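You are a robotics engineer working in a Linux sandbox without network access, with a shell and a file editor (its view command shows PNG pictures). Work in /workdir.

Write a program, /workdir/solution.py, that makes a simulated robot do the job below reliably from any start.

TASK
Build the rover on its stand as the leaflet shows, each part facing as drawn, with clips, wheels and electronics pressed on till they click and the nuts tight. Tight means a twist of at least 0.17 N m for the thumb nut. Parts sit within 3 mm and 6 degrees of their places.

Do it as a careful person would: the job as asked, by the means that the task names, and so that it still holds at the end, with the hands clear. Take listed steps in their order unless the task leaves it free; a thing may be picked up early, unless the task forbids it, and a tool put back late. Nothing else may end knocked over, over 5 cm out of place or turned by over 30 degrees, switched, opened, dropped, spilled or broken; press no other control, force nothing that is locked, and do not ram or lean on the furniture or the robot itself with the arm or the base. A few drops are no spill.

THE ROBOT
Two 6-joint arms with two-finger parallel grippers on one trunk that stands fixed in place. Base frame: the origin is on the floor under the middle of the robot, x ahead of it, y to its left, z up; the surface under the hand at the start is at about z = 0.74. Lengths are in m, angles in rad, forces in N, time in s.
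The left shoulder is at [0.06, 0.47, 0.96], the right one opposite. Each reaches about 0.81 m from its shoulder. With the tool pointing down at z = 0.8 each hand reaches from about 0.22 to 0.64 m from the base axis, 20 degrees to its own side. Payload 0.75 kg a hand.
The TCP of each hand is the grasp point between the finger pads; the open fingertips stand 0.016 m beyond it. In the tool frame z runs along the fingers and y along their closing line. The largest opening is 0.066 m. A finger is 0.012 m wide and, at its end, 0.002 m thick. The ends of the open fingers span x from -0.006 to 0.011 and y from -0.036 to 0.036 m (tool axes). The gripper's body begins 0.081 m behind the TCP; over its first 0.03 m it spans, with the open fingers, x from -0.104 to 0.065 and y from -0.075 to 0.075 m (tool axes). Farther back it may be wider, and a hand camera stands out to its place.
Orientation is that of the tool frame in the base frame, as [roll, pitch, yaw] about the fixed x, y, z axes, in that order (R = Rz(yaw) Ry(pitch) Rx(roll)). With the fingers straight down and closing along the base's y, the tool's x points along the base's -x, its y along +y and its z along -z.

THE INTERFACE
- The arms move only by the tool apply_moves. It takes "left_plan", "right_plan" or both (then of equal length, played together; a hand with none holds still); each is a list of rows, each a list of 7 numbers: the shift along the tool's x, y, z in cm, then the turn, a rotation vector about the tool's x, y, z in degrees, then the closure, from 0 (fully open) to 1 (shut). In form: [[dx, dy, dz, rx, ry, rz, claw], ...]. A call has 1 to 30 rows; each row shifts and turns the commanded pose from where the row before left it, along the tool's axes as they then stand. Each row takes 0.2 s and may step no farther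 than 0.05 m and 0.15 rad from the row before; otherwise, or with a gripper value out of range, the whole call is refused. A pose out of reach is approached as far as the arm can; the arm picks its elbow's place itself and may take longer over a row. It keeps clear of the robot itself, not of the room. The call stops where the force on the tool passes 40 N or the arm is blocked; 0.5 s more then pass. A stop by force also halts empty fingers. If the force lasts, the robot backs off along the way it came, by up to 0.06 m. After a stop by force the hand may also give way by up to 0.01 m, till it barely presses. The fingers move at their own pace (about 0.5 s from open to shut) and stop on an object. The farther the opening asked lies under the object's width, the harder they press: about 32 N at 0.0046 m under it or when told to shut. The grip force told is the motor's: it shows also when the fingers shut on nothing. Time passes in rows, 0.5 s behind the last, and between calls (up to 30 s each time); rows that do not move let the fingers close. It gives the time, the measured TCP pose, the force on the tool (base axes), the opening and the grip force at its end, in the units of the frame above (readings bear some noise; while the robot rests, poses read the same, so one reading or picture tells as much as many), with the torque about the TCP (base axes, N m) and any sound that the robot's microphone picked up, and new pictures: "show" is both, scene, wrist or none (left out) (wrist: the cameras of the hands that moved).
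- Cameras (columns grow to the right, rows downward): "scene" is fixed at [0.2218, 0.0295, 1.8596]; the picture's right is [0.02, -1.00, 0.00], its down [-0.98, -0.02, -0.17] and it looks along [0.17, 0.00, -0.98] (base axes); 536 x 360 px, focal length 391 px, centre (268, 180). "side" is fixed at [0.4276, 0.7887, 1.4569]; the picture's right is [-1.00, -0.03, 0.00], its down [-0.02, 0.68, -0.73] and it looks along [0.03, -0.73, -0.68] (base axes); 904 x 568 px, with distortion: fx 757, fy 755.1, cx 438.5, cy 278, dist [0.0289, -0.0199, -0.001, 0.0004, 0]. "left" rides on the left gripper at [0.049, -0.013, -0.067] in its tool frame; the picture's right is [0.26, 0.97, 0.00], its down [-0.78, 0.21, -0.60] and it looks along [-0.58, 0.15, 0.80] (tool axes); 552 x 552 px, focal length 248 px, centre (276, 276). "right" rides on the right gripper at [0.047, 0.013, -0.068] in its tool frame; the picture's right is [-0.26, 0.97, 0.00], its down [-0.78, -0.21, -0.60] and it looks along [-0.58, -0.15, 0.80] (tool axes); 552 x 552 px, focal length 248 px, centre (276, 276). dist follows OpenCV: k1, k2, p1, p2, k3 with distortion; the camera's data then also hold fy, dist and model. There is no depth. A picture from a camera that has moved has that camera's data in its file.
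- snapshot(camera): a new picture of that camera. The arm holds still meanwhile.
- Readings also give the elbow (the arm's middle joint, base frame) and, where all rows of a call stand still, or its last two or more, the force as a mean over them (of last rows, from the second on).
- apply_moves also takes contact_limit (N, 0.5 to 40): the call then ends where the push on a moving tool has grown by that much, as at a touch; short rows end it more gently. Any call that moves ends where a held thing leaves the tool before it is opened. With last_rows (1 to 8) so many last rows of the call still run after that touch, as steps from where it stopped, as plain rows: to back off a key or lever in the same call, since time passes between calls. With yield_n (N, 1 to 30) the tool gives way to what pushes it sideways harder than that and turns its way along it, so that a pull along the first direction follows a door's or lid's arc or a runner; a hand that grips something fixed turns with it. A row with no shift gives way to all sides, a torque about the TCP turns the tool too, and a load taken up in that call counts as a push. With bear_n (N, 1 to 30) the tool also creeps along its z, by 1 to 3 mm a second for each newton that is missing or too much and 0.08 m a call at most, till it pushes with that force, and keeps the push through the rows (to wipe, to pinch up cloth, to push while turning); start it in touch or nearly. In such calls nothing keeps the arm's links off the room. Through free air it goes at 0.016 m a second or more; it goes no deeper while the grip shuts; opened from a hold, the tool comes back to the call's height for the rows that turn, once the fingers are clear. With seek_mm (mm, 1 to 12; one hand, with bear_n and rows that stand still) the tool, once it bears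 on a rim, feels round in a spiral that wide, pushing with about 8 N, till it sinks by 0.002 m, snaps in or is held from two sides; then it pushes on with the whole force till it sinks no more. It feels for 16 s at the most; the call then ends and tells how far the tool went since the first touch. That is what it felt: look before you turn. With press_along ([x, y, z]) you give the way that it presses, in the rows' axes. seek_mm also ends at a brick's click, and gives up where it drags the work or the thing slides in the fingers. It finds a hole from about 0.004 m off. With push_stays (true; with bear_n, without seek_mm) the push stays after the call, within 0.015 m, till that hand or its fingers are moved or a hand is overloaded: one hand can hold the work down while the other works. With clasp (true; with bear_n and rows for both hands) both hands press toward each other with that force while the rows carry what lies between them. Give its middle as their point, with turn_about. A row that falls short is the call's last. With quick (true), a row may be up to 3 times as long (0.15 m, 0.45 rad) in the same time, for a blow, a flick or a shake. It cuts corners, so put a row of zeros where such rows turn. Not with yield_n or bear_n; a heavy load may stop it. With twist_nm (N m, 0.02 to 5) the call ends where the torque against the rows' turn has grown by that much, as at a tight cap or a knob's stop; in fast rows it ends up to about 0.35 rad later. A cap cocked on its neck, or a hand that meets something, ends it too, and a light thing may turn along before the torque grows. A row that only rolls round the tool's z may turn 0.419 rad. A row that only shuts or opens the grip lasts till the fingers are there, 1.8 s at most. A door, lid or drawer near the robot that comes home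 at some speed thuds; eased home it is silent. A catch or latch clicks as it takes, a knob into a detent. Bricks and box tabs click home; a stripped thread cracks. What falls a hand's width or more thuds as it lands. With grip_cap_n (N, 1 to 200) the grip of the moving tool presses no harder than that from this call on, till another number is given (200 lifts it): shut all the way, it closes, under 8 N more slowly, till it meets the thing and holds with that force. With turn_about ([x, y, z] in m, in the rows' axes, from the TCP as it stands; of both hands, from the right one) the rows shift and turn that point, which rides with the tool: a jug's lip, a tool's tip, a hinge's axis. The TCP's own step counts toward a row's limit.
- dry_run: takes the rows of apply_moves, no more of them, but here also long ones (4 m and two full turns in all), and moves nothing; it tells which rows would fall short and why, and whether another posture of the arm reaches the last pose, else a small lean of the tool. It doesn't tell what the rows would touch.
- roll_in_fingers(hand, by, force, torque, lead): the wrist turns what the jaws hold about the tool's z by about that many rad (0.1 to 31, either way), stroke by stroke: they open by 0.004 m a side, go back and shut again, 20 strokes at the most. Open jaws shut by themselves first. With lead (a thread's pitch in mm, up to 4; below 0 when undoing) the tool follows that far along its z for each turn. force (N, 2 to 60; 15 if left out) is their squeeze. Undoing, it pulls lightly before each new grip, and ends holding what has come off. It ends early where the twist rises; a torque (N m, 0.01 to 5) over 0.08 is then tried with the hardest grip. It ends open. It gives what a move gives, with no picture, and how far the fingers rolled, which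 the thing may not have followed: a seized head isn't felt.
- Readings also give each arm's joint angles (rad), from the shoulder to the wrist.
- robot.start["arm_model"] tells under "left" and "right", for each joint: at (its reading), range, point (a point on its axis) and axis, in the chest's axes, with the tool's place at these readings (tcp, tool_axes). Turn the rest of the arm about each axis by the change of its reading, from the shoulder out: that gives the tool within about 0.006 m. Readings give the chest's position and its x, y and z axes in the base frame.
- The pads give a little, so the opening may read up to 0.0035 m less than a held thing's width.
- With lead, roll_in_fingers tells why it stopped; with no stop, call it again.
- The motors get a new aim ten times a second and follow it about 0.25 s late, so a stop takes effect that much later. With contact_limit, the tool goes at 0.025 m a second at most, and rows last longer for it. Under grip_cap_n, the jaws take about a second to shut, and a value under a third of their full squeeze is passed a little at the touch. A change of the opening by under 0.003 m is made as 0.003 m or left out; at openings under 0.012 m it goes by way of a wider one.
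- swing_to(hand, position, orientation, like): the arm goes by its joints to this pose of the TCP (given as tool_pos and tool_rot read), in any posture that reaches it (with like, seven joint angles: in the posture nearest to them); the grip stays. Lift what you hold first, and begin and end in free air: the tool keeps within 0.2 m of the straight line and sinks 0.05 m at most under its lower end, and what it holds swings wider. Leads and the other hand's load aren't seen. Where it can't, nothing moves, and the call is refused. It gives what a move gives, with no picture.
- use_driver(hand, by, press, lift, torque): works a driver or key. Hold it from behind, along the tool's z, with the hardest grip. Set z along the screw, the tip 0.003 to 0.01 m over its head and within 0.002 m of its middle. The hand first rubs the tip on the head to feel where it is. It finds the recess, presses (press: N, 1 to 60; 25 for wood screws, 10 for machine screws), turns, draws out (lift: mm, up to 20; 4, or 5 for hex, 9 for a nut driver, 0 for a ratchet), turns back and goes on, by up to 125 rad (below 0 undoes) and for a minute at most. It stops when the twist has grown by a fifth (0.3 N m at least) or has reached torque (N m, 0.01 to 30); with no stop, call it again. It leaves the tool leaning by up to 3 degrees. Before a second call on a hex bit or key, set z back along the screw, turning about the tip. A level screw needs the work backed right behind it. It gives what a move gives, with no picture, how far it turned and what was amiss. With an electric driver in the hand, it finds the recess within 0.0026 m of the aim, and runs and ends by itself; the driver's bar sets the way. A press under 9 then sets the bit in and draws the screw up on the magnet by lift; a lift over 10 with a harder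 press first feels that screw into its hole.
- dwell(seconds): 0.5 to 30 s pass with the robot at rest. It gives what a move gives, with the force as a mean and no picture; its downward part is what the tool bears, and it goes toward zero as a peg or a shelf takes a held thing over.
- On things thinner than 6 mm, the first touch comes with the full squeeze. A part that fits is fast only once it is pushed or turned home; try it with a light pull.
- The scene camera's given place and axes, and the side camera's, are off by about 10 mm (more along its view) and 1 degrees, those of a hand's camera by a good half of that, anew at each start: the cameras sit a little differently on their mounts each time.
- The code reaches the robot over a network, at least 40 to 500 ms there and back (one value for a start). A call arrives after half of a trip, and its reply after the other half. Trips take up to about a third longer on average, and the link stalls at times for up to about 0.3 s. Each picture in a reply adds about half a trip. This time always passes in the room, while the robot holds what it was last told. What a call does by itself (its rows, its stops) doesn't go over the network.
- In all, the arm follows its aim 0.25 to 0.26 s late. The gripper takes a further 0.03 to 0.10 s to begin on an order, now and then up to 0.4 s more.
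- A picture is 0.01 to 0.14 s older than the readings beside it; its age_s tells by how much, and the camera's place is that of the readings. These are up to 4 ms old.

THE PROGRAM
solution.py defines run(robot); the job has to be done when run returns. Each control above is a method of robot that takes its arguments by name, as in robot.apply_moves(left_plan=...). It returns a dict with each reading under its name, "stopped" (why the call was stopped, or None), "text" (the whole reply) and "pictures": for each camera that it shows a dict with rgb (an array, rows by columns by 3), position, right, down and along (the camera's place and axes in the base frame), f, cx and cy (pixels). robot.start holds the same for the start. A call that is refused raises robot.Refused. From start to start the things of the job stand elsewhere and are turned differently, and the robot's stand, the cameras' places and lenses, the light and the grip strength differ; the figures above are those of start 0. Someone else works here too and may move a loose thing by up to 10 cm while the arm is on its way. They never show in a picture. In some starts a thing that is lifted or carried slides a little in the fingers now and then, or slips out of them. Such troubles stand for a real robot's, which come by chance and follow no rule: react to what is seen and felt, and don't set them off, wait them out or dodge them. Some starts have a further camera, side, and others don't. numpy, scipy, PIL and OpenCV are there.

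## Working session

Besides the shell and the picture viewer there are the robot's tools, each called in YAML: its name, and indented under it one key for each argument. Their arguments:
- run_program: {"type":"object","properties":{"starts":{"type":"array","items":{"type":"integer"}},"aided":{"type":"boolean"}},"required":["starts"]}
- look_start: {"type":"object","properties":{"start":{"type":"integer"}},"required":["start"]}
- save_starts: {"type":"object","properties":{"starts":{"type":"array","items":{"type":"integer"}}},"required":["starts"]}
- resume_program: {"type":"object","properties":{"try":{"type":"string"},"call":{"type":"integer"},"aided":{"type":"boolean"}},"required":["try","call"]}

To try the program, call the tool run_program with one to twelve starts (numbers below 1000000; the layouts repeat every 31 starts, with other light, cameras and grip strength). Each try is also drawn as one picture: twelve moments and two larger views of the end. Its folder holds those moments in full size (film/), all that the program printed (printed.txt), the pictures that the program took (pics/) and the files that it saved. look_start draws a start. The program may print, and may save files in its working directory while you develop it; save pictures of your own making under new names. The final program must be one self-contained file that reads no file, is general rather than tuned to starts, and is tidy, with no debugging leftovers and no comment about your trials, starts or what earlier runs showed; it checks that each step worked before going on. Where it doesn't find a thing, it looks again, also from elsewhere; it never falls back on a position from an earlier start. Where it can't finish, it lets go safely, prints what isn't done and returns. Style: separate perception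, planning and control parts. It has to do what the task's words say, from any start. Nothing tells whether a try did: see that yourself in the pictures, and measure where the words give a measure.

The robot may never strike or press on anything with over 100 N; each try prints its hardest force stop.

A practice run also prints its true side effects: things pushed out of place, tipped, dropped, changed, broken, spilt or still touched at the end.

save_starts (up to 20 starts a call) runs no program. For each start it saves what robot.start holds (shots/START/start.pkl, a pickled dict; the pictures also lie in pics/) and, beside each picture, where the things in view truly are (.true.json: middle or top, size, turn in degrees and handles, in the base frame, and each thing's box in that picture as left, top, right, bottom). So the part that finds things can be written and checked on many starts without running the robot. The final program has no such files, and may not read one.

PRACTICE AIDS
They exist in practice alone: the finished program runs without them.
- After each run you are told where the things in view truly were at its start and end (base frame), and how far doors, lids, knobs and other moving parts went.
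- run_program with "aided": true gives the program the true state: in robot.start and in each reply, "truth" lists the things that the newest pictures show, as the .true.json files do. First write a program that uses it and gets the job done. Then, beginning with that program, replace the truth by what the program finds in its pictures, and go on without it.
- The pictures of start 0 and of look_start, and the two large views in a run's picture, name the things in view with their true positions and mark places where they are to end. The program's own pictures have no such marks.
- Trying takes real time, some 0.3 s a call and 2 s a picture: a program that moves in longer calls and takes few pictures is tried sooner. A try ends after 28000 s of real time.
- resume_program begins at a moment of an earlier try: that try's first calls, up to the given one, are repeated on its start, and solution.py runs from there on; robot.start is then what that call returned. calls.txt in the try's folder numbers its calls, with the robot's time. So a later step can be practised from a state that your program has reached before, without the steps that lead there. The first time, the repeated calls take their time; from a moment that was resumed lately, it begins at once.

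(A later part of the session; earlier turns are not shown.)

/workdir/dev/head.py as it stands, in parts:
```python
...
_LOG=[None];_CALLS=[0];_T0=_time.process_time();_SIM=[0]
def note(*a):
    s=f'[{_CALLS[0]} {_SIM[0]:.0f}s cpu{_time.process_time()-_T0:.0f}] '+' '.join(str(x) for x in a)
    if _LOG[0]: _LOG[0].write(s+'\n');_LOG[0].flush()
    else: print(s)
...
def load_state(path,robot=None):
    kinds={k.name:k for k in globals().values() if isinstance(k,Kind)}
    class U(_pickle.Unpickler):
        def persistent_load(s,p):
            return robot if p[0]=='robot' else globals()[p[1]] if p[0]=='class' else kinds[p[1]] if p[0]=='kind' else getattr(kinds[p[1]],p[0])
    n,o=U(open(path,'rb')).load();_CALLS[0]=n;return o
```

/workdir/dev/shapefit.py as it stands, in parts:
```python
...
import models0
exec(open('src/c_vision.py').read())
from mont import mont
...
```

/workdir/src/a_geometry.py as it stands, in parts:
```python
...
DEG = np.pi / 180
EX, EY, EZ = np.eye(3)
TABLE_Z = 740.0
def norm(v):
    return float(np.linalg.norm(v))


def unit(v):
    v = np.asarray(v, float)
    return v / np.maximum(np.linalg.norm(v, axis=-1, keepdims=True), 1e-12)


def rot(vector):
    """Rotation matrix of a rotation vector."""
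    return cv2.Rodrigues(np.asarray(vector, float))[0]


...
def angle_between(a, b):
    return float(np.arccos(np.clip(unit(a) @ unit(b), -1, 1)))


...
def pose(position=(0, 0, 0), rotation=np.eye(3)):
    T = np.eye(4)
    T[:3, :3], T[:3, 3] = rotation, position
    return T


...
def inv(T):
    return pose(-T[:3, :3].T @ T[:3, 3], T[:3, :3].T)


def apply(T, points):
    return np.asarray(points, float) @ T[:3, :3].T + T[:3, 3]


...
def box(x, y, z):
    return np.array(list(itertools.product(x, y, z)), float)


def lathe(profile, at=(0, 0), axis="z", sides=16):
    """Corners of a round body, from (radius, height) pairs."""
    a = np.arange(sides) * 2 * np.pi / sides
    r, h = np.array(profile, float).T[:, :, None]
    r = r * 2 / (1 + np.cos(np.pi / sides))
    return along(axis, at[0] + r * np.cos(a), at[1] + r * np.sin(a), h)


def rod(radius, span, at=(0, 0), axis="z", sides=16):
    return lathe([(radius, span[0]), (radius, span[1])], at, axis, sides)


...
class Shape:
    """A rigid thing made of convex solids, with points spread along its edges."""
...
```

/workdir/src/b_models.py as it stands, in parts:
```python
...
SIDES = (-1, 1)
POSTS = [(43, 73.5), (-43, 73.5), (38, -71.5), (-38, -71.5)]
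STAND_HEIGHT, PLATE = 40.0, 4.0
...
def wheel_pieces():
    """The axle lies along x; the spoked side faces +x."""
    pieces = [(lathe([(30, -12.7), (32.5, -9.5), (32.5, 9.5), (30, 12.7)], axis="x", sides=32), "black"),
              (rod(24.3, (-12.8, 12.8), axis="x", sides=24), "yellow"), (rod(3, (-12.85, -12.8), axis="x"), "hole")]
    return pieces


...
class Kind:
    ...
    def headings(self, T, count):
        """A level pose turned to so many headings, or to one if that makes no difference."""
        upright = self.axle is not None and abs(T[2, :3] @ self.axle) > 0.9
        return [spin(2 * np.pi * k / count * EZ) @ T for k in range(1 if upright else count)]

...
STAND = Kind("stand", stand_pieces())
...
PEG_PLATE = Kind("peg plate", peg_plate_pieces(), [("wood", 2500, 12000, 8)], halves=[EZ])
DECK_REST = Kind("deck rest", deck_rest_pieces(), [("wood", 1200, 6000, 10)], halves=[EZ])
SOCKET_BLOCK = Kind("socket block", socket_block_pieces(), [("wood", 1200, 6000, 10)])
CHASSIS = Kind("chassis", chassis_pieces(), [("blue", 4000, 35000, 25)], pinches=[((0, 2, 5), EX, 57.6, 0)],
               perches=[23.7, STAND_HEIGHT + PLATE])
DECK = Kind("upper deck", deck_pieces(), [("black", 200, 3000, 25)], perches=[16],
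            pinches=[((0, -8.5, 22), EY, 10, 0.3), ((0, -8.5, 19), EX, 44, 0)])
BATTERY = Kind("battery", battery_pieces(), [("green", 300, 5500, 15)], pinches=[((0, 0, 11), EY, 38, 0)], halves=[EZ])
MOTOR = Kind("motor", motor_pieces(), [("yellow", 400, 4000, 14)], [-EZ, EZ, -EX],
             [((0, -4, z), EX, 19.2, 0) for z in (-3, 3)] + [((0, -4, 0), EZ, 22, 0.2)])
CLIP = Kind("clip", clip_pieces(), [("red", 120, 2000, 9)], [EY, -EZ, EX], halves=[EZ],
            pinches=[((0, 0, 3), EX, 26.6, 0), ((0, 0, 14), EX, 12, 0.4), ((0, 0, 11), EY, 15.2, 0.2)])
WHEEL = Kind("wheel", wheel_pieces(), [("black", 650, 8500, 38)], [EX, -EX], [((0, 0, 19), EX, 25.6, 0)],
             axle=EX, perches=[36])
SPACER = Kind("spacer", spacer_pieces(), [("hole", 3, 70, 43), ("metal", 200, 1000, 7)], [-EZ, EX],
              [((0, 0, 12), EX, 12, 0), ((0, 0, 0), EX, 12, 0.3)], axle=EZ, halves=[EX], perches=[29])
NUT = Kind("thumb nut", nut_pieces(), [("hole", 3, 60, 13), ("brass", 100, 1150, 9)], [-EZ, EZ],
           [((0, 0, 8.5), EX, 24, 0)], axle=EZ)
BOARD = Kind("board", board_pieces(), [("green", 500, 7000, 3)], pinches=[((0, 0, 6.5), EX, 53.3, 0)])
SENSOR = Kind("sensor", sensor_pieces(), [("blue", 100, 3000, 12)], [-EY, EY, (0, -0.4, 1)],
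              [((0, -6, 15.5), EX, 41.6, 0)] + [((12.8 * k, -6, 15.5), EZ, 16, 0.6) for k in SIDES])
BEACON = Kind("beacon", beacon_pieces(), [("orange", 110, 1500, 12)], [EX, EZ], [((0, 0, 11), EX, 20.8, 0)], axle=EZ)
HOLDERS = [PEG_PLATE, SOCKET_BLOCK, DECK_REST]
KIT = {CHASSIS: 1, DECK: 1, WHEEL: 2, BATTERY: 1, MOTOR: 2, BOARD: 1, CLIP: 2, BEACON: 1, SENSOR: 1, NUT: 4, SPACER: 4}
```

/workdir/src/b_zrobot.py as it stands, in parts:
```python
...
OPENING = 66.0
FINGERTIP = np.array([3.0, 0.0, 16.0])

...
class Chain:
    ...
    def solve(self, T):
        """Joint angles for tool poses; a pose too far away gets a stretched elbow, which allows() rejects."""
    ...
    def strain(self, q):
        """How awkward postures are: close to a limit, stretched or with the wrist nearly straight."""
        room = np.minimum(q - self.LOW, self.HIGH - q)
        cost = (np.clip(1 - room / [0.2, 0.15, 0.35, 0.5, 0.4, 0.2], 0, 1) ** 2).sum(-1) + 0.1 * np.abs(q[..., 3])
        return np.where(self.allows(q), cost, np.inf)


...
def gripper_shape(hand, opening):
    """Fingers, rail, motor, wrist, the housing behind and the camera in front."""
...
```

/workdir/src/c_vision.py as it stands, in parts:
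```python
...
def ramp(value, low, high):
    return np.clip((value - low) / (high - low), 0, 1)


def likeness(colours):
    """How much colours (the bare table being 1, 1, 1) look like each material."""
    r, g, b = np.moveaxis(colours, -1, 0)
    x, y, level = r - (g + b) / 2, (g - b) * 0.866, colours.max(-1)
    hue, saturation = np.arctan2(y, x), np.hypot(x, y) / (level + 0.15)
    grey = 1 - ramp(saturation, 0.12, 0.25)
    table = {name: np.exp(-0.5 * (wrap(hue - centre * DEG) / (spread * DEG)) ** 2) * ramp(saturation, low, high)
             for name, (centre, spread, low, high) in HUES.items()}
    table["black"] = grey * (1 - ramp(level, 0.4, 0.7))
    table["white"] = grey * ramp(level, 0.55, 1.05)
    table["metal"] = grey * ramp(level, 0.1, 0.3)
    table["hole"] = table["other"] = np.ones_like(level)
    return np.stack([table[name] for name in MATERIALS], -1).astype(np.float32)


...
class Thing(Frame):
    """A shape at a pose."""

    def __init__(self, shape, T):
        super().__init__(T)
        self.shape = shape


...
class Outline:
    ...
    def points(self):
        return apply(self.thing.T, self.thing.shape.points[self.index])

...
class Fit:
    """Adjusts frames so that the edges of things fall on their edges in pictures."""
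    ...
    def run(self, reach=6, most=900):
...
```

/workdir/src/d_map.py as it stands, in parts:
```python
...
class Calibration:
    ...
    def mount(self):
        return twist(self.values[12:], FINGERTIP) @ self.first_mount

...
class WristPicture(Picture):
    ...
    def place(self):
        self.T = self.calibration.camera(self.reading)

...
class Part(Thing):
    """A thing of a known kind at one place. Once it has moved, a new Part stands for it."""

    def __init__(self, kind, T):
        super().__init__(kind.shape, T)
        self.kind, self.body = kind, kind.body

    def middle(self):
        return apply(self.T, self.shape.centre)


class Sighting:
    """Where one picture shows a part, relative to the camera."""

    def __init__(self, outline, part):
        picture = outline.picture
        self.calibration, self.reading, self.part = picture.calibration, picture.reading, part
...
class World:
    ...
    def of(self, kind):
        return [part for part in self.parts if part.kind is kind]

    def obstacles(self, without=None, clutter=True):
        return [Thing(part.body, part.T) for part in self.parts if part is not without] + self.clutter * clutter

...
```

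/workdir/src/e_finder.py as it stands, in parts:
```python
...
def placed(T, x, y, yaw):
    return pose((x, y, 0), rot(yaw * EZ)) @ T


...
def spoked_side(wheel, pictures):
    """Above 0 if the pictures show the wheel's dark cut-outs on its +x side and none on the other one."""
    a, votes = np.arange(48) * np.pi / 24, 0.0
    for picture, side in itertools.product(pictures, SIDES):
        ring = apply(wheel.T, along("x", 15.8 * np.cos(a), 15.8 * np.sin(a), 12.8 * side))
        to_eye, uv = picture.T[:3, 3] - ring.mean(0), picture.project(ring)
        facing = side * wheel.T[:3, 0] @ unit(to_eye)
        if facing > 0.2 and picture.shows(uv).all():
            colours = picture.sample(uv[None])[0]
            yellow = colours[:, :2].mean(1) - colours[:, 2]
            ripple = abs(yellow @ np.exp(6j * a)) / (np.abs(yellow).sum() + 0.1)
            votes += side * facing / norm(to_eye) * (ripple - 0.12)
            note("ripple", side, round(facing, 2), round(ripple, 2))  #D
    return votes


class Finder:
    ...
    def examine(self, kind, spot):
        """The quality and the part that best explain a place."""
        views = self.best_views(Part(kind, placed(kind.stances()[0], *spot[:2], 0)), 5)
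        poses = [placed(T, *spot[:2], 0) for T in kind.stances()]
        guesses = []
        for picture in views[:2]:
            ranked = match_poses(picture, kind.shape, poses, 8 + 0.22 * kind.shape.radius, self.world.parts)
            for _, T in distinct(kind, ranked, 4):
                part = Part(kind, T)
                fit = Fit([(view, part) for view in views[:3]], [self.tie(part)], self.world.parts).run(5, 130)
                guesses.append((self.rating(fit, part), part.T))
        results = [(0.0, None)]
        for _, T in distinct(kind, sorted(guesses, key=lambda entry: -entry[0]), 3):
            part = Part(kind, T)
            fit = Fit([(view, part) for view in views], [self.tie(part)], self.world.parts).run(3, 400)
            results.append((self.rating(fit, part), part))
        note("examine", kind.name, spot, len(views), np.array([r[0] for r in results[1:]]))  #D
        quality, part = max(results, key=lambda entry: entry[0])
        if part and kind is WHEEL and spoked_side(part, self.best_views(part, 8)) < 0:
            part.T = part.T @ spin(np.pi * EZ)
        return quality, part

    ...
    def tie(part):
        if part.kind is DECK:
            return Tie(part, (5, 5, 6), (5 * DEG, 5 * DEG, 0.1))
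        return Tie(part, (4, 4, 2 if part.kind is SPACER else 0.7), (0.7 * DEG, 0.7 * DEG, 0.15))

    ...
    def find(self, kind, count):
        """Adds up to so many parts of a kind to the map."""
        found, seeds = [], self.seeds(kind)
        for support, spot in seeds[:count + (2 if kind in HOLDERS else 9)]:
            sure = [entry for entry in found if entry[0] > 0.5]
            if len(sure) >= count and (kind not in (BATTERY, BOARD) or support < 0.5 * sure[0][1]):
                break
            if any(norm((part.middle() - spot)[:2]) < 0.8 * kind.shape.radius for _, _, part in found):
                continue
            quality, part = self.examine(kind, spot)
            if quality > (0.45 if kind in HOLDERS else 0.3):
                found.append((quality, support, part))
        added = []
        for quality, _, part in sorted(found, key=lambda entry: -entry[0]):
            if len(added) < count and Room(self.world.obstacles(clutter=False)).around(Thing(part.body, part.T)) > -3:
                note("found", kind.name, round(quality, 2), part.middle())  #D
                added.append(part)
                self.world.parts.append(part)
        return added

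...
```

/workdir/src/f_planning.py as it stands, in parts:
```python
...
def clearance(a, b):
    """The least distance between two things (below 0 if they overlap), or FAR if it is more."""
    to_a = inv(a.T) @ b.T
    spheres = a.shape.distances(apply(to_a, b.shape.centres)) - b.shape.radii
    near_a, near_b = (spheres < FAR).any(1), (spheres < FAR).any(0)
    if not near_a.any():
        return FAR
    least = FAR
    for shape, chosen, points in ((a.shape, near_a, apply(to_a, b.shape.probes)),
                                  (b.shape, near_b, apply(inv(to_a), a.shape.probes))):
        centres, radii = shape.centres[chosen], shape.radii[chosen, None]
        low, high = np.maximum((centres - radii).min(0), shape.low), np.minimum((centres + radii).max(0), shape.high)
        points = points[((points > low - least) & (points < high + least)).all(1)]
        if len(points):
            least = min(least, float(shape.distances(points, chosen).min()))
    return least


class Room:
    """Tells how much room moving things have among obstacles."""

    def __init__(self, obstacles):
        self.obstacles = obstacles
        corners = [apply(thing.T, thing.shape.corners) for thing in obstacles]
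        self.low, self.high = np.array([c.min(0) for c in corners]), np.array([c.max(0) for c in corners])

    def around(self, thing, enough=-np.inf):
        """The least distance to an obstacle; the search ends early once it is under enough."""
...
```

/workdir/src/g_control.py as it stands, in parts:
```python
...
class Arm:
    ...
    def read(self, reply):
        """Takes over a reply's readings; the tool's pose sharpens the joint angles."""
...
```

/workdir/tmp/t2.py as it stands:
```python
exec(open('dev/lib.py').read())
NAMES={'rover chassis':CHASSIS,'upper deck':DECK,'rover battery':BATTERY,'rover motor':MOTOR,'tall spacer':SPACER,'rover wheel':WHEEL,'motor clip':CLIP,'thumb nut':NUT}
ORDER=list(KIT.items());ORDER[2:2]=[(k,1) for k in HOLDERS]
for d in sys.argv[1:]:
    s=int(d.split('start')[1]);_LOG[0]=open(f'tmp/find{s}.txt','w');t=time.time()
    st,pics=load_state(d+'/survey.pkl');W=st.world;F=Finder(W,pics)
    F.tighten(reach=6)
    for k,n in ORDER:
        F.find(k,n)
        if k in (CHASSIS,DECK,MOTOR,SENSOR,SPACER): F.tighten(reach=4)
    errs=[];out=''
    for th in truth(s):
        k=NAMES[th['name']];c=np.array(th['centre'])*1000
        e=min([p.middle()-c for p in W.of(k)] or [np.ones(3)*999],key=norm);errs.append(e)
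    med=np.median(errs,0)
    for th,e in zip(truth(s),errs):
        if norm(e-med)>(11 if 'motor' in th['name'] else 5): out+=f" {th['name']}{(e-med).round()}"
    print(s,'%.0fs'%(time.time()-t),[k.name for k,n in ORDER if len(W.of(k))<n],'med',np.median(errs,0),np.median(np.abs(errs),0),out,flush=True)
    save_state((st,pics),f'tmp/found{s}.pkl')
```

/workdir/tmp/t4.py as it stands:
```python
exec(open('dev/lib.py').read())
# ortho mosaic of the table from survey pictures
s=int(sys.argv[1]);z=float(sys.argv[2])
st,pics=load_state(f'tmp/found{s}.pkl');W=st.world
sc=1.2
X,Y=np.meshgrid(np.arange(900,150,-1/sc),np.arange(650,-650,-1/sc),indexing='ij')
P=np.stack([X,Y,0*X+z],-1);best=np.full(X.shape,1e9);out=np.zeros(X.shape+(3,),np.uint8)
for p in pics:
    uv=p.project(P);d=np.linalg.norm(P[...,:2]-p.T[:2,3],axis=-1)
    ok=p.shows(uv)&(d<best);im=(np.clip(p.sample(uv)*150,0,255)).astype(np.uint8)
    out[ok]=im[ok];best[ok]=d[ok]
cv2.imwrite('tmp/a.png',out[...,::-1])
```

View /workdir/tmp/a.png

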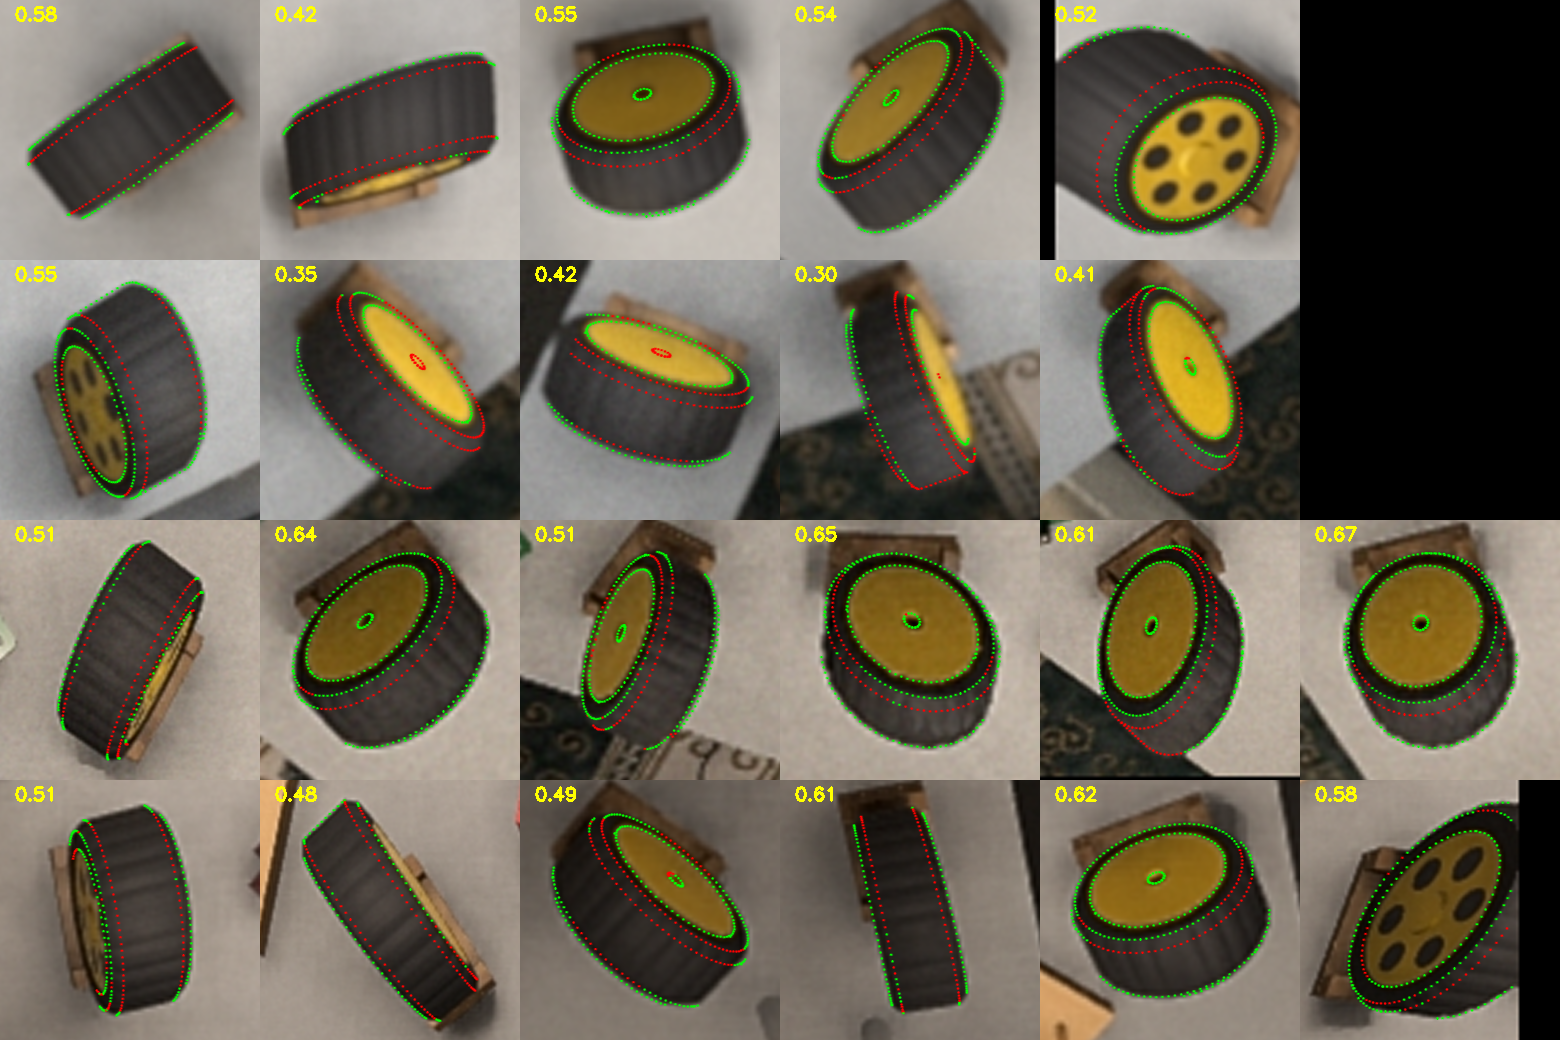

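```bash
cd /workdir && python3 - <<'E'
def sub(f,a,b):
    s=open(f).read();assert a in s,(f,a);open(f,'w').write(s.replace(a,b))
sub('src/b_models.py','''    pieces = [(lathe([(30, -12.7), (32.5, -9.5), (32.5, 9.5), (30, 12.7)], axis="x", sides=32), "black"),
              (rod(24.3, (-12.8, 12.8), axis="x", sides=24), "yellow"), (rod(3, (-12.85, -12.8), axis="x"), "hole")]
    return pieces''','''    return [(lathe([(30.2, -12.7), (32.5, -9.2), (32.5, 9.2), (30.2, 12.7)], axis="x", sides=32), "black"),
            (rod(24.3, (-12.8, 12.8), axis="x", sides=24), "yellow"), (rod(3, (-12.85, -12.8), axis="x"), "hole")]''')
sub('src/b_models.py','[("hole", 3, 70, 43), ("metal"','[("hole", 3, 70, 42), ("hole", 3, 70, 50), ("metal"')
sub('src/c_vision.py','''    table["black"] =''','''    table["brass"] = np.maximum(table["brass"], ramp(colours.min(-1), 1.05, 1.3))
    table["black"] =''')
sub('src/e_finder.py','''                fit = Fit([(view, part) for view in views[:3]], [self.tie(part)], self.world.parts).run(5, 130)''','''                fit = Fit([(view, part) for view in views[:3]], [self.tie(part)], self.world.parts)
                fit.run(12 if kind is DECK else 5, 130)''')
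sub('src/e_finder.py','(2 if kind in HOLDERS else 9)','(2 if kind in HOLDERS else int(300 / (kind.shape.radius ** 0.5 * 5)))')
sub('src/e_finder.py','(0.45 if kind in HOLDERS else 0.3)','0.4')
sub('src/e_finder.py','''            note("ripple", side, round(facing, 2), round(ripple, 2))  #D\n''','')
sub('src/e_finder.py','''    return votes
''','''    note("spoked side", round(votes * 1000, 2))  #D
    return votes
''')
E
cat > tmp/allfind.sh <<'E'
export OMP_NUM_THREADS=1 OPENBLAS_NUM_THREADS=1; (python3 tmp/t2.py runs/013_start{0,1,2,6,8} > tmp/o1.txt 2>&1 &  python3 tmp/t2.py runs/013_start{9,12,17,19,26} runs/012_start23 > tmp/o2.txt 2>&1; wait); cat tmp/o1.txt tmp/o2.txt; for s in 0 1 2 6 8 9 12 17 19 23 26; do grep found tmp/find$s.txt | sed 's/.*found //; s/\[.*//; s/thumb //;s/upper //' | grep -E "$1" | tr '\n' ' '; echo; done
E
bash tmp/allfind.sh "deck 0|wheel|nut|spacer"; grep -h "spoked" tmp/find*.txt | awk '{printf "%s ", $6}'; grep -h "nut" tmp/find9.txt tmp/find12.txt
```

```text
0 27s ['thumb nut'] med [2.6  2.38 0.03] [2.6  2.38 0.09] 
1 26s [] med [ 7.09  1.87 -0.03] [7.09 1.87 0.2 ] 
2 21s [] med [4.02 0.33 0.05] [4.02 0.33 0.1 ] 
6 28s ['spacer'] med [7.92 0.15 0.05] [8.32 0.65 0.11]  tall spacer[-128.  234.    0.]
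8 26s ['spacer'] med [-0.13 -0.1   0.03] [0.23 0.52 0.21]  tall spacer[ -96. -261.   15.]
9 23s ['deck rest', 'thumb nut'] med [ 0.22 -2.17  0.01] [1.38 2.17 0.17]  rover wheel[-6.  1.  0.] thumb nut[-5. -4.  0.]
12 24s ['thumb nut', 'spacer'] med [ 2.25  2.02 -0.01] [2.45 2.02 0.17]  tall spacer[-66.  19.  15.] thumb nut[-241.   74.    1.]
17 20s ['deck rest', 'spacer'] med [-4.3   2.54 -0.06] [4.3  2.68 0.19]  tall spacer[-191. -124.   -8.]
19 20s ['deck rest'] med [0.97 2.62 0.01] [0.97 2.62 0.21] 
26 22s [] med [-0.05 -0.66 -0.03] [1.14 0.8  0.14] 
23 22s ['deck rest'] med [ 3.24 -0.34 -0.02] [3.24 0.34 0.16] 
deck 0.66  wheel 0.59  wheel 0.47  nut 0.52  nut 0.52  nut 0.5  spacer 0.54  spacer 0.51  spacer 0.5  spacer 0.47  
deck 0.77  wheel 0.62  wheel 0.61  nut 0.75  nut 0.68  nut 0.6  nut 0.58  spacer 0.63  spacer 0.63  spacer 0.62  spacer 0.59  
deck 0.69  wheel 0.66  wheel 0.56  nut 0.7  nut 0.67  nut 0.66  nut 0.56  spacer 0.6  spacer 0.59  spacer 0.59  spacer 0.57  
deck 0.79  wheel 0.67  wheel 0.6  nut 0.72  nut 0.7  nut 0.67  nut 0.59  spacer 0.64  spacer 0.63  spacer 0.57  
deck 0.66  wheel 0.57  wheel 0.57  nut 0.58  nut 0.57  nut 0.51  nut 0.47  spacer 0.57  spacer 0.57  spacer 0.52  
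deck 0.57  wheel 0.61  wheel 0.57  nut 0.48  nut 0.45  nut 0.43  spacer 0.6  spacer 0.56  spacer 0.54  spacer 0.51  
deck 0.6  wheel 0.59  wheel 0.56  nut 0.6  nut 0.56  nut 0.42  spacer 0.63  spacer 0.6  spacer 0.54  
deck 0.75  wheel 0.67  wheel 0.57  nut 0.77  nut 0.73  nut 0.71  nut 0.71  spacer 0.64  spacer 0.62  spacer 0.45  
deck 0.73  wheel 0.74  wheel 0.68  nut 0.69  nut 0.61  nut 0.56  nut 0.52  spacer 0.66  spacer 0.65  spacer 0.62  spacer 0.58  
deck 0.78  wheel 0.67  wheel 0.66  nut 0.69  nut 0.68  nut 0.59  nut 0.53  spacer 0.57  spacer 0.57  spacer 0.55  spacer 0.53  
deck 0.66  wheel 0.6  wheel 0.57  nut 0.61  nut 0.57  nut 0.51  nut 0.49  spacer 0.6  spacer 0.55  spacer 0.53  spacer 0.53  
0.58 -0.16 0.37 -0.11 -0.17 0.0 0.31 0.0 0.13 -0.28 0.0 0.0 0.83 0.78 1.1 0.31 0.43 0.57 1.17 1.23 1.08 0.81 1.29 0.36 0.22 0.93 -0.28 0.42 1.21 -0.36 0.61 -0.56 [36 0s cpu18] examine thumb nut [507.72 361.99 753.  ] 5 [0.09 0.07 0.02]
[36 0s cpu18] examine thumb nut [507.79 312.31 753.  ] 5 [0.11 0.04 0.02]
[36 0s cpu18] examine thumb nut [563.92 361.71 753.  ] 5 [0.11 0.09 0.09]
[36 0s cpu18] examine thumb nut [563.85 311.78 753.  ] 5 [0.12 0.08 0.12]
[36 0s cpu18] examine thumb nut [ 313.83 -157.57  753.  ] 4 [0.45 0.36]
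[36 0s cpu18] examine thumb nut [ 484.04 -319.45  753.  ] 5 [0.19 0.16 0.16]
[36 0s cpu19] examine thumb nut [ 633.84 -306.22  753.  ] 4 [0.43 0.37]
[36 0s cpu19] examine thumb nut [ 513.66 -225.08  749.  ] 5 [0.19 0.14]
[36 0s cpu19] examine thumb nut [ 747.68 -366.26  753.  ] 3 [0.48 0.3 ]
[36 0s cpu19] examine thumb nut [278.91 500.24 749.  ] 5 [0.13 0.13 0.13]
[36 0s cpu19] examine thumb nut [ 482.96 -375.45  753.  ] 5 [0.24 0.23 0.2 ]
[36 0s cpu19] examine thumb nut [ 654.2  -202.26  753.  ] 2 [0.34 0.3 ]
[36 0s cpu19] examine thumb nut [ 426.93 -683.63  749.  ] 5 [0.15 0.15 0.12]
[36 0s cpu19] examine thumb nut [ 456.04 -658.53  749.  ] 5 [0.14 0.14 0.12]
[36 0s cpu20] examine thumb nut [ 493.48 -374.72  749.  ] 5 [0.19 0.16 0.12]
[36 0s cpu20] examine thumb nut [ 241.65 -558.34  749.  ] 5 [0.16 0.15 0.14]
[36 0s cpu20] examine thumb nut [ 571.64 -703.22  749.  ] 3 [0.17 0.14 0.13]
[36 0s cpu20] examine thumb nut [ 225.63 -711.03  749.  ] 5 [0.17 0.14 0.13]
[36 0s cpu20] found thumb nut 0.48 [ 748.02 -366.21  746.16]
[36 0s cpu20] found thumb nut 0.45 [ 314.31 -157.77  745.92]
[36 0s cpu20] found thumb nut 0.43 [ 633.82 -306.1   746.61]
[38 0s cpu41] examine thumb nut [500.74 377.85 753.  ] 5 [0.09 0.09 0.06]
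[38 0s cpu41] examine thumb nut [445.06 382.01 753.  ] 5 [0.16 0.11 0.1 ]
[38 0s cpu41] examine thumb nut [504.35 427.77 753.  ] 5 [0.13 0.09 0.05]
[38 0s cpu41] examine thumb nut [448.57 431.84 753.  ] 5 [0.14 0.1 ]
[38 0s cpu41] examine thumb nut [ 400.71 -106.53  753.  ] 5 [0.56 0.45]
[38 0s cpu41] examine thumb nut [ 377.4  -224.34  753.  ] 5 [0.42 0.31]
[38 0s cpu41] examine thumb nut [ 513.14 -451.67  753.  ] 4 [0.6  0.46]
[38 0s cpu42] examine thumb nut [608.58 -51.04 753.  ] 5 [0.14 0.15 0.15]
[38 0s cpu42] examine thumb nut [ 440.95 -265.56  753.  ] 5 [0.17 0.14 0.17]
[38 0s cpu42] examine thumb nut [ 443.69 -690.56  749.  ] 5 [0.15 0.13 0.13]
[38 0s cpu42] examine thumb nut [ 244.79 -690.57  749.  ] 5 [0.14 0.14 0.14]
[38 0s cpu42] examine thumb nut [ 217.58 -544.04  749.  ] 5 [0.14 0.15 0.15]
[38 0s cpu42] examine thumb nut [ 312.86 -690.52  749.  ] 5 [0.12 0.11 0.09]
[38 0s cpu42] examine thumb nut [610.7  -36.41 753.  ] 5 [0.14 0.15 0.11]
[38 0s cpu43] examine thumb nut [ 641.61 -181.31  753.  ] 2 [0.39 0.35]
[38 0s cpu43] examine thumb nut [743.06 -26.07 753.  ] 0 []
[38 0s cpu43] examine thumb nut [647.01 289.96 753.  ] 5 [0.06 0.07 0.06]
[38 0s cpu43] examine thumb nut [650.98 298.06 753.  ] 5 [0.07 0.06 0.07]
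[38 0s cpu43] examine thumb nut [617.29 240.65 753.  ] 5 [0.12 0.18 0.16]
[38 0s cpu43] found thumb nut 0.6 [ 513.25 -451.85  745.99]
[38 0s cpu43] found thumb nut 0.56 [ 400.79 -106.57  746.4 ]
[38 0s cpu43] found thumb nut 0.42 [ 377.51 -224.22  746.11]
```

```bash
cd /workdir
python3 - <<'E'
def sub(f,a,b):
    s=open(f).read();assert a in s,(f,a);open(f,'w').write(s.replace(a,b))
sub('src/b_models.py','halves=[EX], perches=[29])','halves=[EX], perches=[29, 24.7])')
sub('src/b_models.py','pinches=[((0, 2, 5), EX, 57.6, 0)],\n               perches=[23.7, STAND_HEIGHT + PLATE])','perches=[23.7],\n               pinches=[((0, 2, 5), EX, 57.6, 0), ((0, 2, 6.6), EX, 57.6, 0.5)])')
s=open('src/b_models.py').read()
s+='''

class Seat:
    """A part's place on the rover.

    host: the kind that carries it; T: its pose in the host's frame; way: the direction in which it goes on.
    depth: how far it goes from the first touch; tips: its points that touch first.
    fix: how it is made fast: "drop", "click", "squeeze" or "screw"; crown: its point that takes a push.
    """

    def __init__(self, kind, host, T, depth, tips, fix="drop", crown=None, way=-EZ):
        self.kind, self.host, self.T, self.depth, self.way = kind, host, T, depth, way
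        self.tips, self.fix, self.crown = np.array(tips, float), fix, crown


def assembly_steps():
    """The leaflet's steps, each a list of seats."""
    return [
        [Seat(CHASSIS, STAND, pose((0, 0, STAND_HEIGHT + PLATE)), 13, [(0, 2.5, -PLATE), (0, 62.5, -PLATE)])],
        [Seat(BATTERY, CHASSIS, pose((0, -37.5, 0)), 8.5, box((-33, 33), (-17, 17), (0,)))],
        [Seat(MOTOR, CHASSIS, pose((39.05 * k, 26, 11), rot((k - 1) * np.pi / 2 * EY)), 7.2,
              [(0, -35, -11 * k), (0, 34.5, -11 * k)]) for k in SIDES],
        [Seat(CLIP, CHASSIS, pose((39.05 * k, 22.45, 17.6)), 22, box((-11, 11), (0,), (-17.6,)), "click", (0, 0, 18))
         for k in SIDES],
        [Seat(WHEEL, CHASSIS, pose((66.5 * k, 49.6, 11), rot((k - 1) * np.pi / 2 * EZ)), 12.4, [(-12.8, 0, 0)],
              "squeeze", way=-k * EX) for k in SIDES],
        [Seat(SPACER, CHASSIS, pose((*at, 21)), 62.2, [(0, 0, -21)]) for at in POSTS],
        [Seat(DECK, CHASSIS, pose((0, 0, 46)), 20.2, [(*at, -PLATE) for at in POSTS])],
        [Seat(NUT, CHASSIS, pose((*at, 46)), 16.2, [(0, 0, 0)], "screw") for at in POSTS],
        [Seat(BOARD, DECK, pose((0, 44.5, 4.8)), 6.1, box((-21, 21), (-28, 28), (0,)), "click", (0, -2, 2.8))],
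        [Seat(SENSOR, DECK, pose((0, -69.4, 9.8)), 8, box((-6, 6), (0,), (-8,)), "click", (0, 0, 26))],
        [Seat(BEACON, DECK, pose((0, -37.5, 8.4)), 8, [(0, 0, -8)], "click", (0, 0, 26))]]


def rover_shadow(wheels):
    """The space under and around the rover, in the stand's frame, with or without that of its wheels."""
    boxes = [box((-53, 53), (-84, 84), (0, 110))] + [box((-100, 100), (15, 84), (0, 90))] * wheels
    return Shape([(corners, "other") for corners in boxes], 8)
'''
open('src/b_models.py','w').write(s)

sub('src/b_zrobot.py','FINGERTIP = np.array([3.0, 0.0, 16.0])','FINGERTIP, PAD = np.array([3.0, 0.0, 16.0]), np.array([3.0, 0.0, 12.0])')
sub('src/d_map.py','''    """A thing of a known kind at one place. Once it has moved, a new Part stands for it."""

    def __init__(self, kind, T):
        super().__init__(kind.shape, T)
        self.kind, self.body = kind, kind.body

    def middle(self):
        return apply(self.T, self.shape.centre)
''','''    """A thing of a known kind at one place. Once it has moved, a new Part stands for it."""

    def __init__(self, kind, T, seat=None):
        super().__init__(kind.shape, T)
        self.kind, self.body, self.seat = kind, kind.body, seat

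    def middle(self):
        return apply(self.T, self.shape.centre)

    def loose(self):
        return self.kind in KIT and self.seat is None

    def solid(self):
        return Thing(self.body, self.T, self)
''')
sub('src/c_vision.py','''    def __init__(self, shape, T):
        super().__init__(T)
        self.shape = shape
''','''    def __init__(self, shape, T, part=None):
        super().__init__(T)
        self.shape, self.part = shape, part
''')
sub('src/d_map.py','''        return [Thing(part.body, part.T) for part in self.parts if part is not without] + self.clutter * clutter''','''        return [part.solid() for part in self.parts if part is not without] + self.clutter * clutter''')
sub('src/e_finder.py','around(Thing(part.body, part.T))','around(part.solid())')
sub('src/f_planning.py','''        return least


def height_over_table''','''        return least

    def within(self, thing, distance):
        """The obstacles that are nearer than a distance, and how near."""
        corners = apply(thing.T, thing.shape.corners)
        apart = np.maximum(self.low - corners.max(0), corners.min(0) - self.high).max(1)
        pairs = [(self.obstacles[k], clearance(thing, self.obstacles[k])) for k in np.flatnonzero(apart < distance)]
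        return [(obstacle, room) for obstacle, room in pairs if room < distance]


def height_over_table''')
E
cat > src/f_transfer.py <<'E'


# ======================================================================================
# Planning: grasps, and chains of transfers that bring a part to its seat
# ======================================================================================

class Grasp:
    """One way to pinch a kind of part; T is the tool's pose in the part's frame."""

    def __init__(self, T, width, cost):
        self.T, self.width, self.cost = T, width, cost
        self.opening = min(OPENING, round(width + 12))


@functools.lru_cache(maxsize=None)
def grasps_of(kind):
    grasps, itself = [], Thing(kind.body, np.eye(4))
    for (middle, axis, width, cost), sign, step in itertools.product(kind.pinches, SIDES, range(36)):
        y, z = sign * axis, rot(step * 10 * DEG * axis) @ np.roll(axis, 1)
        R = np.c_[np.cross(y, z), y, z]
        grasp = Grasp(pose(middle - R @ PAD, R), width, cost)
        if kind is WHEEL and z[2] > -0.99 or kind.axle is EZ and sign < 0:
            continue
        if clearance(Thing(gripper_shape("left", grasp.opening), grasp.T), itself) > 0.6:
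            grasps.append(grasp)
    return grasps


class Stop:
    """A pose in which a part is taken up or put down: on the table, or in a seat on a host at a known pose."""

    def __init__(self, T, seat=None):
        self.T, self.seat = T if seat is None else T @ seat.T, seat
        self.way = -EZ if seat is None else T[:3, :3] @ seat.way
        self.out = -self.way * (25 if seat is None else seat.depth + 5)


def parking_spots(kind, obstacles, table, shoulders):
    """Roomy places on the table: some that both arms reach, and some that suit each one."""
    cell, corner = 5.0, np.array([150.0, -750.0])
    free = np.zeros((300, 150), np.uint8)

    def paint(points, value):
        cv2.fillConvexPoly(free, cv2.convexHull(np.rint((points[:, :2] - corner) / cell).astype(np.int32)), value)

    paint(table, 1)
    inside = cv2.distanceTransform(free, cv2.DIST_L2, 5) * cell
    free[:] = 1
    for thing in obstacles:
        paint(apply(thing.T, thing.shape.corners), 0)
    room = np.minimum(cv2.distanceTransform(free, cv2.DIST_L2, 5) * cell, np.where(inside > 0, inside + 25, 0))
    spots = np.moveaxis(np.mgrid[:300, :150][::-1], 0, -1) * cell + corner
    reach = np.linalg.norm(spots[..., None, :] - np.array(shoulders)[:, :2], axis=-1)
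    least = np.sort(kind.shape.high - kind.shape.low)[1] / 2 + 8
    worth = np.where(room > least, np.minimum(room - kind.shape.radius, 35), -np.inf)
    chosen = []
    for awkward, count in ((reach.max(-1) - 540, 4), (np.abs(reach[..., 0] - 430) - 60, 3), (np.abs(reach[..., 1] - 430) - 60, 3)):
        score = worth - 0.4 * np.maximum(awkward, 0) - 0.02 * np.abs(spots[..., 1])
        for _ in range(count):
            best = np.unravel_index(score.argmax(), score.shape)
            if np.isfinite(score[best]):
                chosen.append(spots[best])
                score = np.where(np.linalg.norm(spots - spots[best], axis=-1) < 45, -np.inf, score)
    return chosen


def parking_stops(kind, spots):
    return [Stop(placed(T, *spot, 0)) for spot in spots for rest in kind.rests for T in kind.headings(rest, 18)]


class Visit:
    """A hand at a stop: with which grasp, in which tool pose, and which loose parts are in its way."""

    def __init__(self, stop, arm, grasp, T, blockers):
        self.stop, self.arm, self.grasp, self.T, self.blockers = stop, arm, grasp, T, blockers


class Transfers:
    """Searches for the cheapest chain of transfers, testing for collisions only what seems worth it.

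    Stops come in the order: start, parking stops, goals. A hold is an arm with a grasp.
    """

    TRANSFER, BLOCKER, UNTESTED = 3.0, 7.0, 0.3

    def __init__(self, kind, holds, start, parking, goals, room, keep_out):
        self.kind, self.holds, self.room, self.keep_out = kind, holds, room, keep_out
        self.stops, self.goals = [start] + parking + goals, len(goals)
        self.cost = np.stack([self.estimate(stop) for stop in self.stops]) + self.UNTESTED
        self.edges, self.tested, self.fits = self.cost.min(1), {}, {}
        self.prices = np.array([grasp.cost for _, grasp in holds]) + self.TRANSFER

    def estimate(self, stop):
        """The cost of each symmetry and hold at a stop, as far as reach and the table decide it."""
        tools = (stop.T @ self.kind.symmetries)[:, None] @ np.array([grasp.T for _, grasp in self.holds])
        cost = np.full(tools.shape[:2], np.inf, np.float32)
        for arm in {arm for arm, _ in self.holds}:
            chosen = (tools[..., 2, 2] < -0.4) & (np.abs(tools[..., 2, 1]) < 0.3) & [a is arm for a, _ in self.holds]
            T = tools[chosen]
            raised = T.copy()
            raised[:, :3, 3] += stop.out + 8 * EZ
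            q, above = arm.chain.solve(T), arm.chain.solve(raised)
            bulk = np.vstack([solid.corners for solid in gripper_shape(arm.hand, 30).solids[4:]])
            height = (T[:, 2, :3] @ bulk.T).min(1, initial=np.inf) + T[:, 2, 3] - TABLE_Z
            sight = unit(PAD - arm.calibration.mount()[:3, 3])
            own = (arm.chain.strain(q) + arm.chain.strain(above) / 2 + 1.5 * (1 + T[:, 2, 2]) + 10 * T[:, 2, 1] ** 2
                   + (0.2 if stop.seat is None else 0.6) * (1 - (T[:, 2, :3] @ sight) ** 2))
            cost[chosen] = np.where((height > 6) & (np.abs(q - above).max(1) < 0.8), own, np.inf)
        return cost

    def toll(self, things, least, room):
        """The cost of tight room around things, and the loose parts that touch them."""
        cost, blockers = 0.0, set()
        for thing in things:
            for obstacle, distance in room.within(thing, 8):
                if distance >= least:
                    cost = max(cost, 1.5 * ((8 - distance) / 8) ** 2)
                elif obstacle.part is not None and obstacle.part.loose():
                    blockers.add(obstacle.part)
                else:
                    return np.inf, set()
        return cost + self.BLOCKER * len(blockers), blockers

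    def test(self, number, symmetry, hold):
        stop, (arm, grasp) = self.stops[number], self.holds[hold]
        if number not in self.fits:
            parked = [Thing(self.kind.body, stop.T)] * (0 < number < len(self.stops) - self.goals)
            self.fits[number] = self.toll(parked, 5, self.room)
            self.cost[number] += self.fits[number][0] + self.toll(parked, 8, self.keep_out)[0]
            self.edges[number] = self.cost[number].min(0)
            return
        T, shape = stop.T @ self.kind.symmetries[symmetry] @ grasp.T, gripper_shape(arm.hand, grasp.opening)
        height = height_over_table(Thing(shape, T))
        cost, blockers = np.inf, set()
        if height > 0.7:
            cost, blockers = self.toll([Thing(shape, pose(rise * EZ) @ T) for rise in (0, 18, 45)], 1.0, self.room)
        self.cost[number, symmetry, hold] += cost + 0.3 * max(0.0, 3 - height) - self.UNTESTED
        self.edges[number, hold] = self.cost[number, :, hold].min()
        self.tested[number, symmetry, hold] = Visit(stop, arm, grasp, T, blockers | self.fits[number][1])

    def cheapest(self, in_hand, fewest):
        """The cost and the stop and hold of each visit of the best chain by the costs known so far."""
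        reached, rounds, best = np.r_[0, np.full(len(self.stops) - 1, np.inf)], [], (np.inf, [])
        for count in range(1, 5):
            taking = reached[:, None] + self.edges
            if in_hand and count == 1:
                taking[0] = np.r_[0, np.full(len(self.holds) - 1, np.inf)]
            origin = taking.argmin(0)
            putting = taking.min(0) + self.prices + self.edges
            rounds.append((origin, putting.argmin(1)))
            reached = putting.min(1)
            stop = len(self.stops) - self.goals + reached[-self.goals:].argmin()
            if count >= fewest and reached[stop] < best[0]:
                best = (reached[stop], [])
                for origins, holds in rounds[::-1]:
                    hold = holds[stop]
                    best[1][:0] = [(origins[hold], hold), (stop, hold)]
                    stop = origins[hold]
            reached[0] = reached[-self.goals:] = np.inf
            if reached.min() + self.TRANSFER > best[0]:
                break
        return best

    def search(self, in_hand=False, fewest=1):
        """The cost and the visits of the best chain. in_hand: the first hold has the part already."""
        for _ in range(2500):
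            cost, chain = self.cheapest(in_hand, fewest)
            keys = [(stop, self.cost[stop, :, hold].argmin(), hold) for stop, hold in chain[in_hand:]]
            open_keys = [key for key in keys if key not in self.tested]
            if not open_keys:
                return cost, [self.tested[key] for key in keys]
            for key in open_keys:
                self.test(*key)
        return np.inf, []


def plan_transfers(world, arms, part, goals, holder=None, aside=False, keep_out=()):
    """The visits that bring a part to one of the goals. holder: the arm that has it; aside: by way of the table."""
    holds = [(arm, grasp) for arm in arms for grasp in grasps_of(part.kind)]
    if holder:
        holds.insert(0, (holder, Grasp(inv(part.T), holder.opening, 0)))
    obstacles, stand = world.obstacles(part), world.of(STAND)[0]
    keep_out = [Thing(rover_shadow(True), stand.T), *keep_out]
    start, rooms = Stop(np.eye(4) if holder else part.T), (Room(obstacles), Room(keep_out))
    cost, visits = (np.inf, []) if aside else Transfers(part.kind, holds, start, [], goals, *rooms).search(bool(holder))
    if cost > 2 * Transfers.TRANSFER + 1:
        shoulders = [arm.chain.shoulder for arm in arms]
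        spots = parking_spots(part.kind, obstacles + keep_out, world.table, shoulders)
        search = Transfers(part.kind, holds, start, parking_stops(part.kind, spots), goals, *rooms)
        cost, visits = search.search(bool(holder), 1 + aside)
        if cost > 3 * Transfers.TRANSFER + 10:
            fixed = [thing for thing in obstacles if thing.part is None or not thing.part.loose()]
            spots += parking_spots(part.kind, fixed + keep_out, world.table, shoulders)[:4]
            search = Transfers(part.kind, holds, start, parking_stops(part.kind, spots), goals, *rooms)
            cost, visits = search.search(bool(holder), 1 + aside)
    note("plan", part.kind.name, round(float(cost), 1), *[f"| {v.arm.hand[0]} w{v.grasp.width:.0f} {v.stop.T[:3, 3].round()} tilt {angle_between(v.T[:3, 2], -EZ) / DEG:.0f} {[b.kind.name for b in v.blockers] or ''}" for v in visits])  #D
    return cost, visits
E
cat > tmp/p1.py <<'E'
exec(open('dev/lib.py').read())
for s in sys.argv[1:]:
    print('=====',s)
    st,pics=load_state(f'tmp/found{s}.pkl');W=st.world
    for p in W.parts: p.seat=None;p.part=None
    for p in W.clutter: p.part=None
    W.table=np.vstack([apply(p.T,p.shape.corners) for p in W.parts])
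    hosts={STAND:W.of(STAND)[0].T}
    for step in assembly_steps():
        for seat in step:
            t=time.time();c=[]
            for part in [p for p in W.of(seat.kind) if p.loose()]:
                lg=_LOG[0];_LOG[0]=open('/dev/null','w');c.append((*plan_transfers(W,st.arms,part,[Stop(hosts[seat.host],seat)]),part));_LOG[0]=lg
                if c[-1][0]<6:break
            if not c: continue
            cost,vs,part=min(c,key=lambda e:e[0])
            if cost>5.5: print(part.kind.name,'%.1f %.0fs'%(cost,time.time()-t),*[f"|{v.arm.hand[0]} w{v.grasp.width:.0f} t{angle_between(v.T[:3, 2], -EZ) / DEG:.0f}{[b.kind.name for b in v.blockers] or ''}"+(f' {v.stop.T[:2,3].round()}' if k%2 and k<len(vs)-1 else '') for k,v in enumerate(vs)],flush=True)
            W.parts.remove(part);T=hosts[seat.host]@seat.T;W.parts.append(Part(seat.kind,T,seat));hosts[seat.kind]=T
E
time python3 tmp/p1.py 23 0; python3 -c "
exec(open('dev/lib.py').read())
print({k.name:len(grasps_of(k)) for k in KIT})"
```

```text
===== 23
{'chassis': 16, 'upper deck': 64, 'wheel': 2, 'battery': 72, 'motor': 188, 'board': 72, 'clip': 150, 'beacon': 36, 'sensor': 108, 'thumb nut': 36, 'spacer': 72}Traceback (most recent call last):
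  File "/workdir/tmp/p1.py", line 13, in <module>
    lg=_LOG[0];_LOG[0]=open('/dev/null','w');c.append((*plan_transfers(W,st.arms,part,[Stop(hosts[seat.host],seat)]),part));_LOG[0]=lg
                                                        ~~~~~~~~~~~~~~^^^^^^^^^^^^^^^^^^^^^^^^^^^^^^^^^^^^^^^^^^^^^^
  File "/workdir/src/f_transfer.py", line 185, in plan_transfers
    cost, visits = (np.inf, []) if aside else Transfers(part.kind, holds, start, [], goals, *rooms).search(bool(holder))
                                              ~~~~~~~~~~~~~~~~~~~~~~~~~~~~~~~~~~~~~~~~~~~~~~~~~~~~~~~~~~~~^^^^^^^^^^^^^^
  File "/workdir/src/f_transfer.py", line 173, in search
    self.test(*key)
    ~~~~~~~~~^^^^^^
  File "/workdir/src/f_transfer.py", line 127, in test
    parked = [Thing(self.kind.body, stop.T)] * (0 < number < len(self.stops) - self.goals)
             ~~~~~~~~~~~~~~~~~~~~~~~~~~~~~~~~^~~~~~~~~~~~~~~~~~~~~~~~~~~~~~~~~~~~~~~~~~~~~
TypeError: can't multiply sequence by non-int of type 'numpy.bool'

real	0m0.656s
user	0m0.871s
sys	0m0.083s
```

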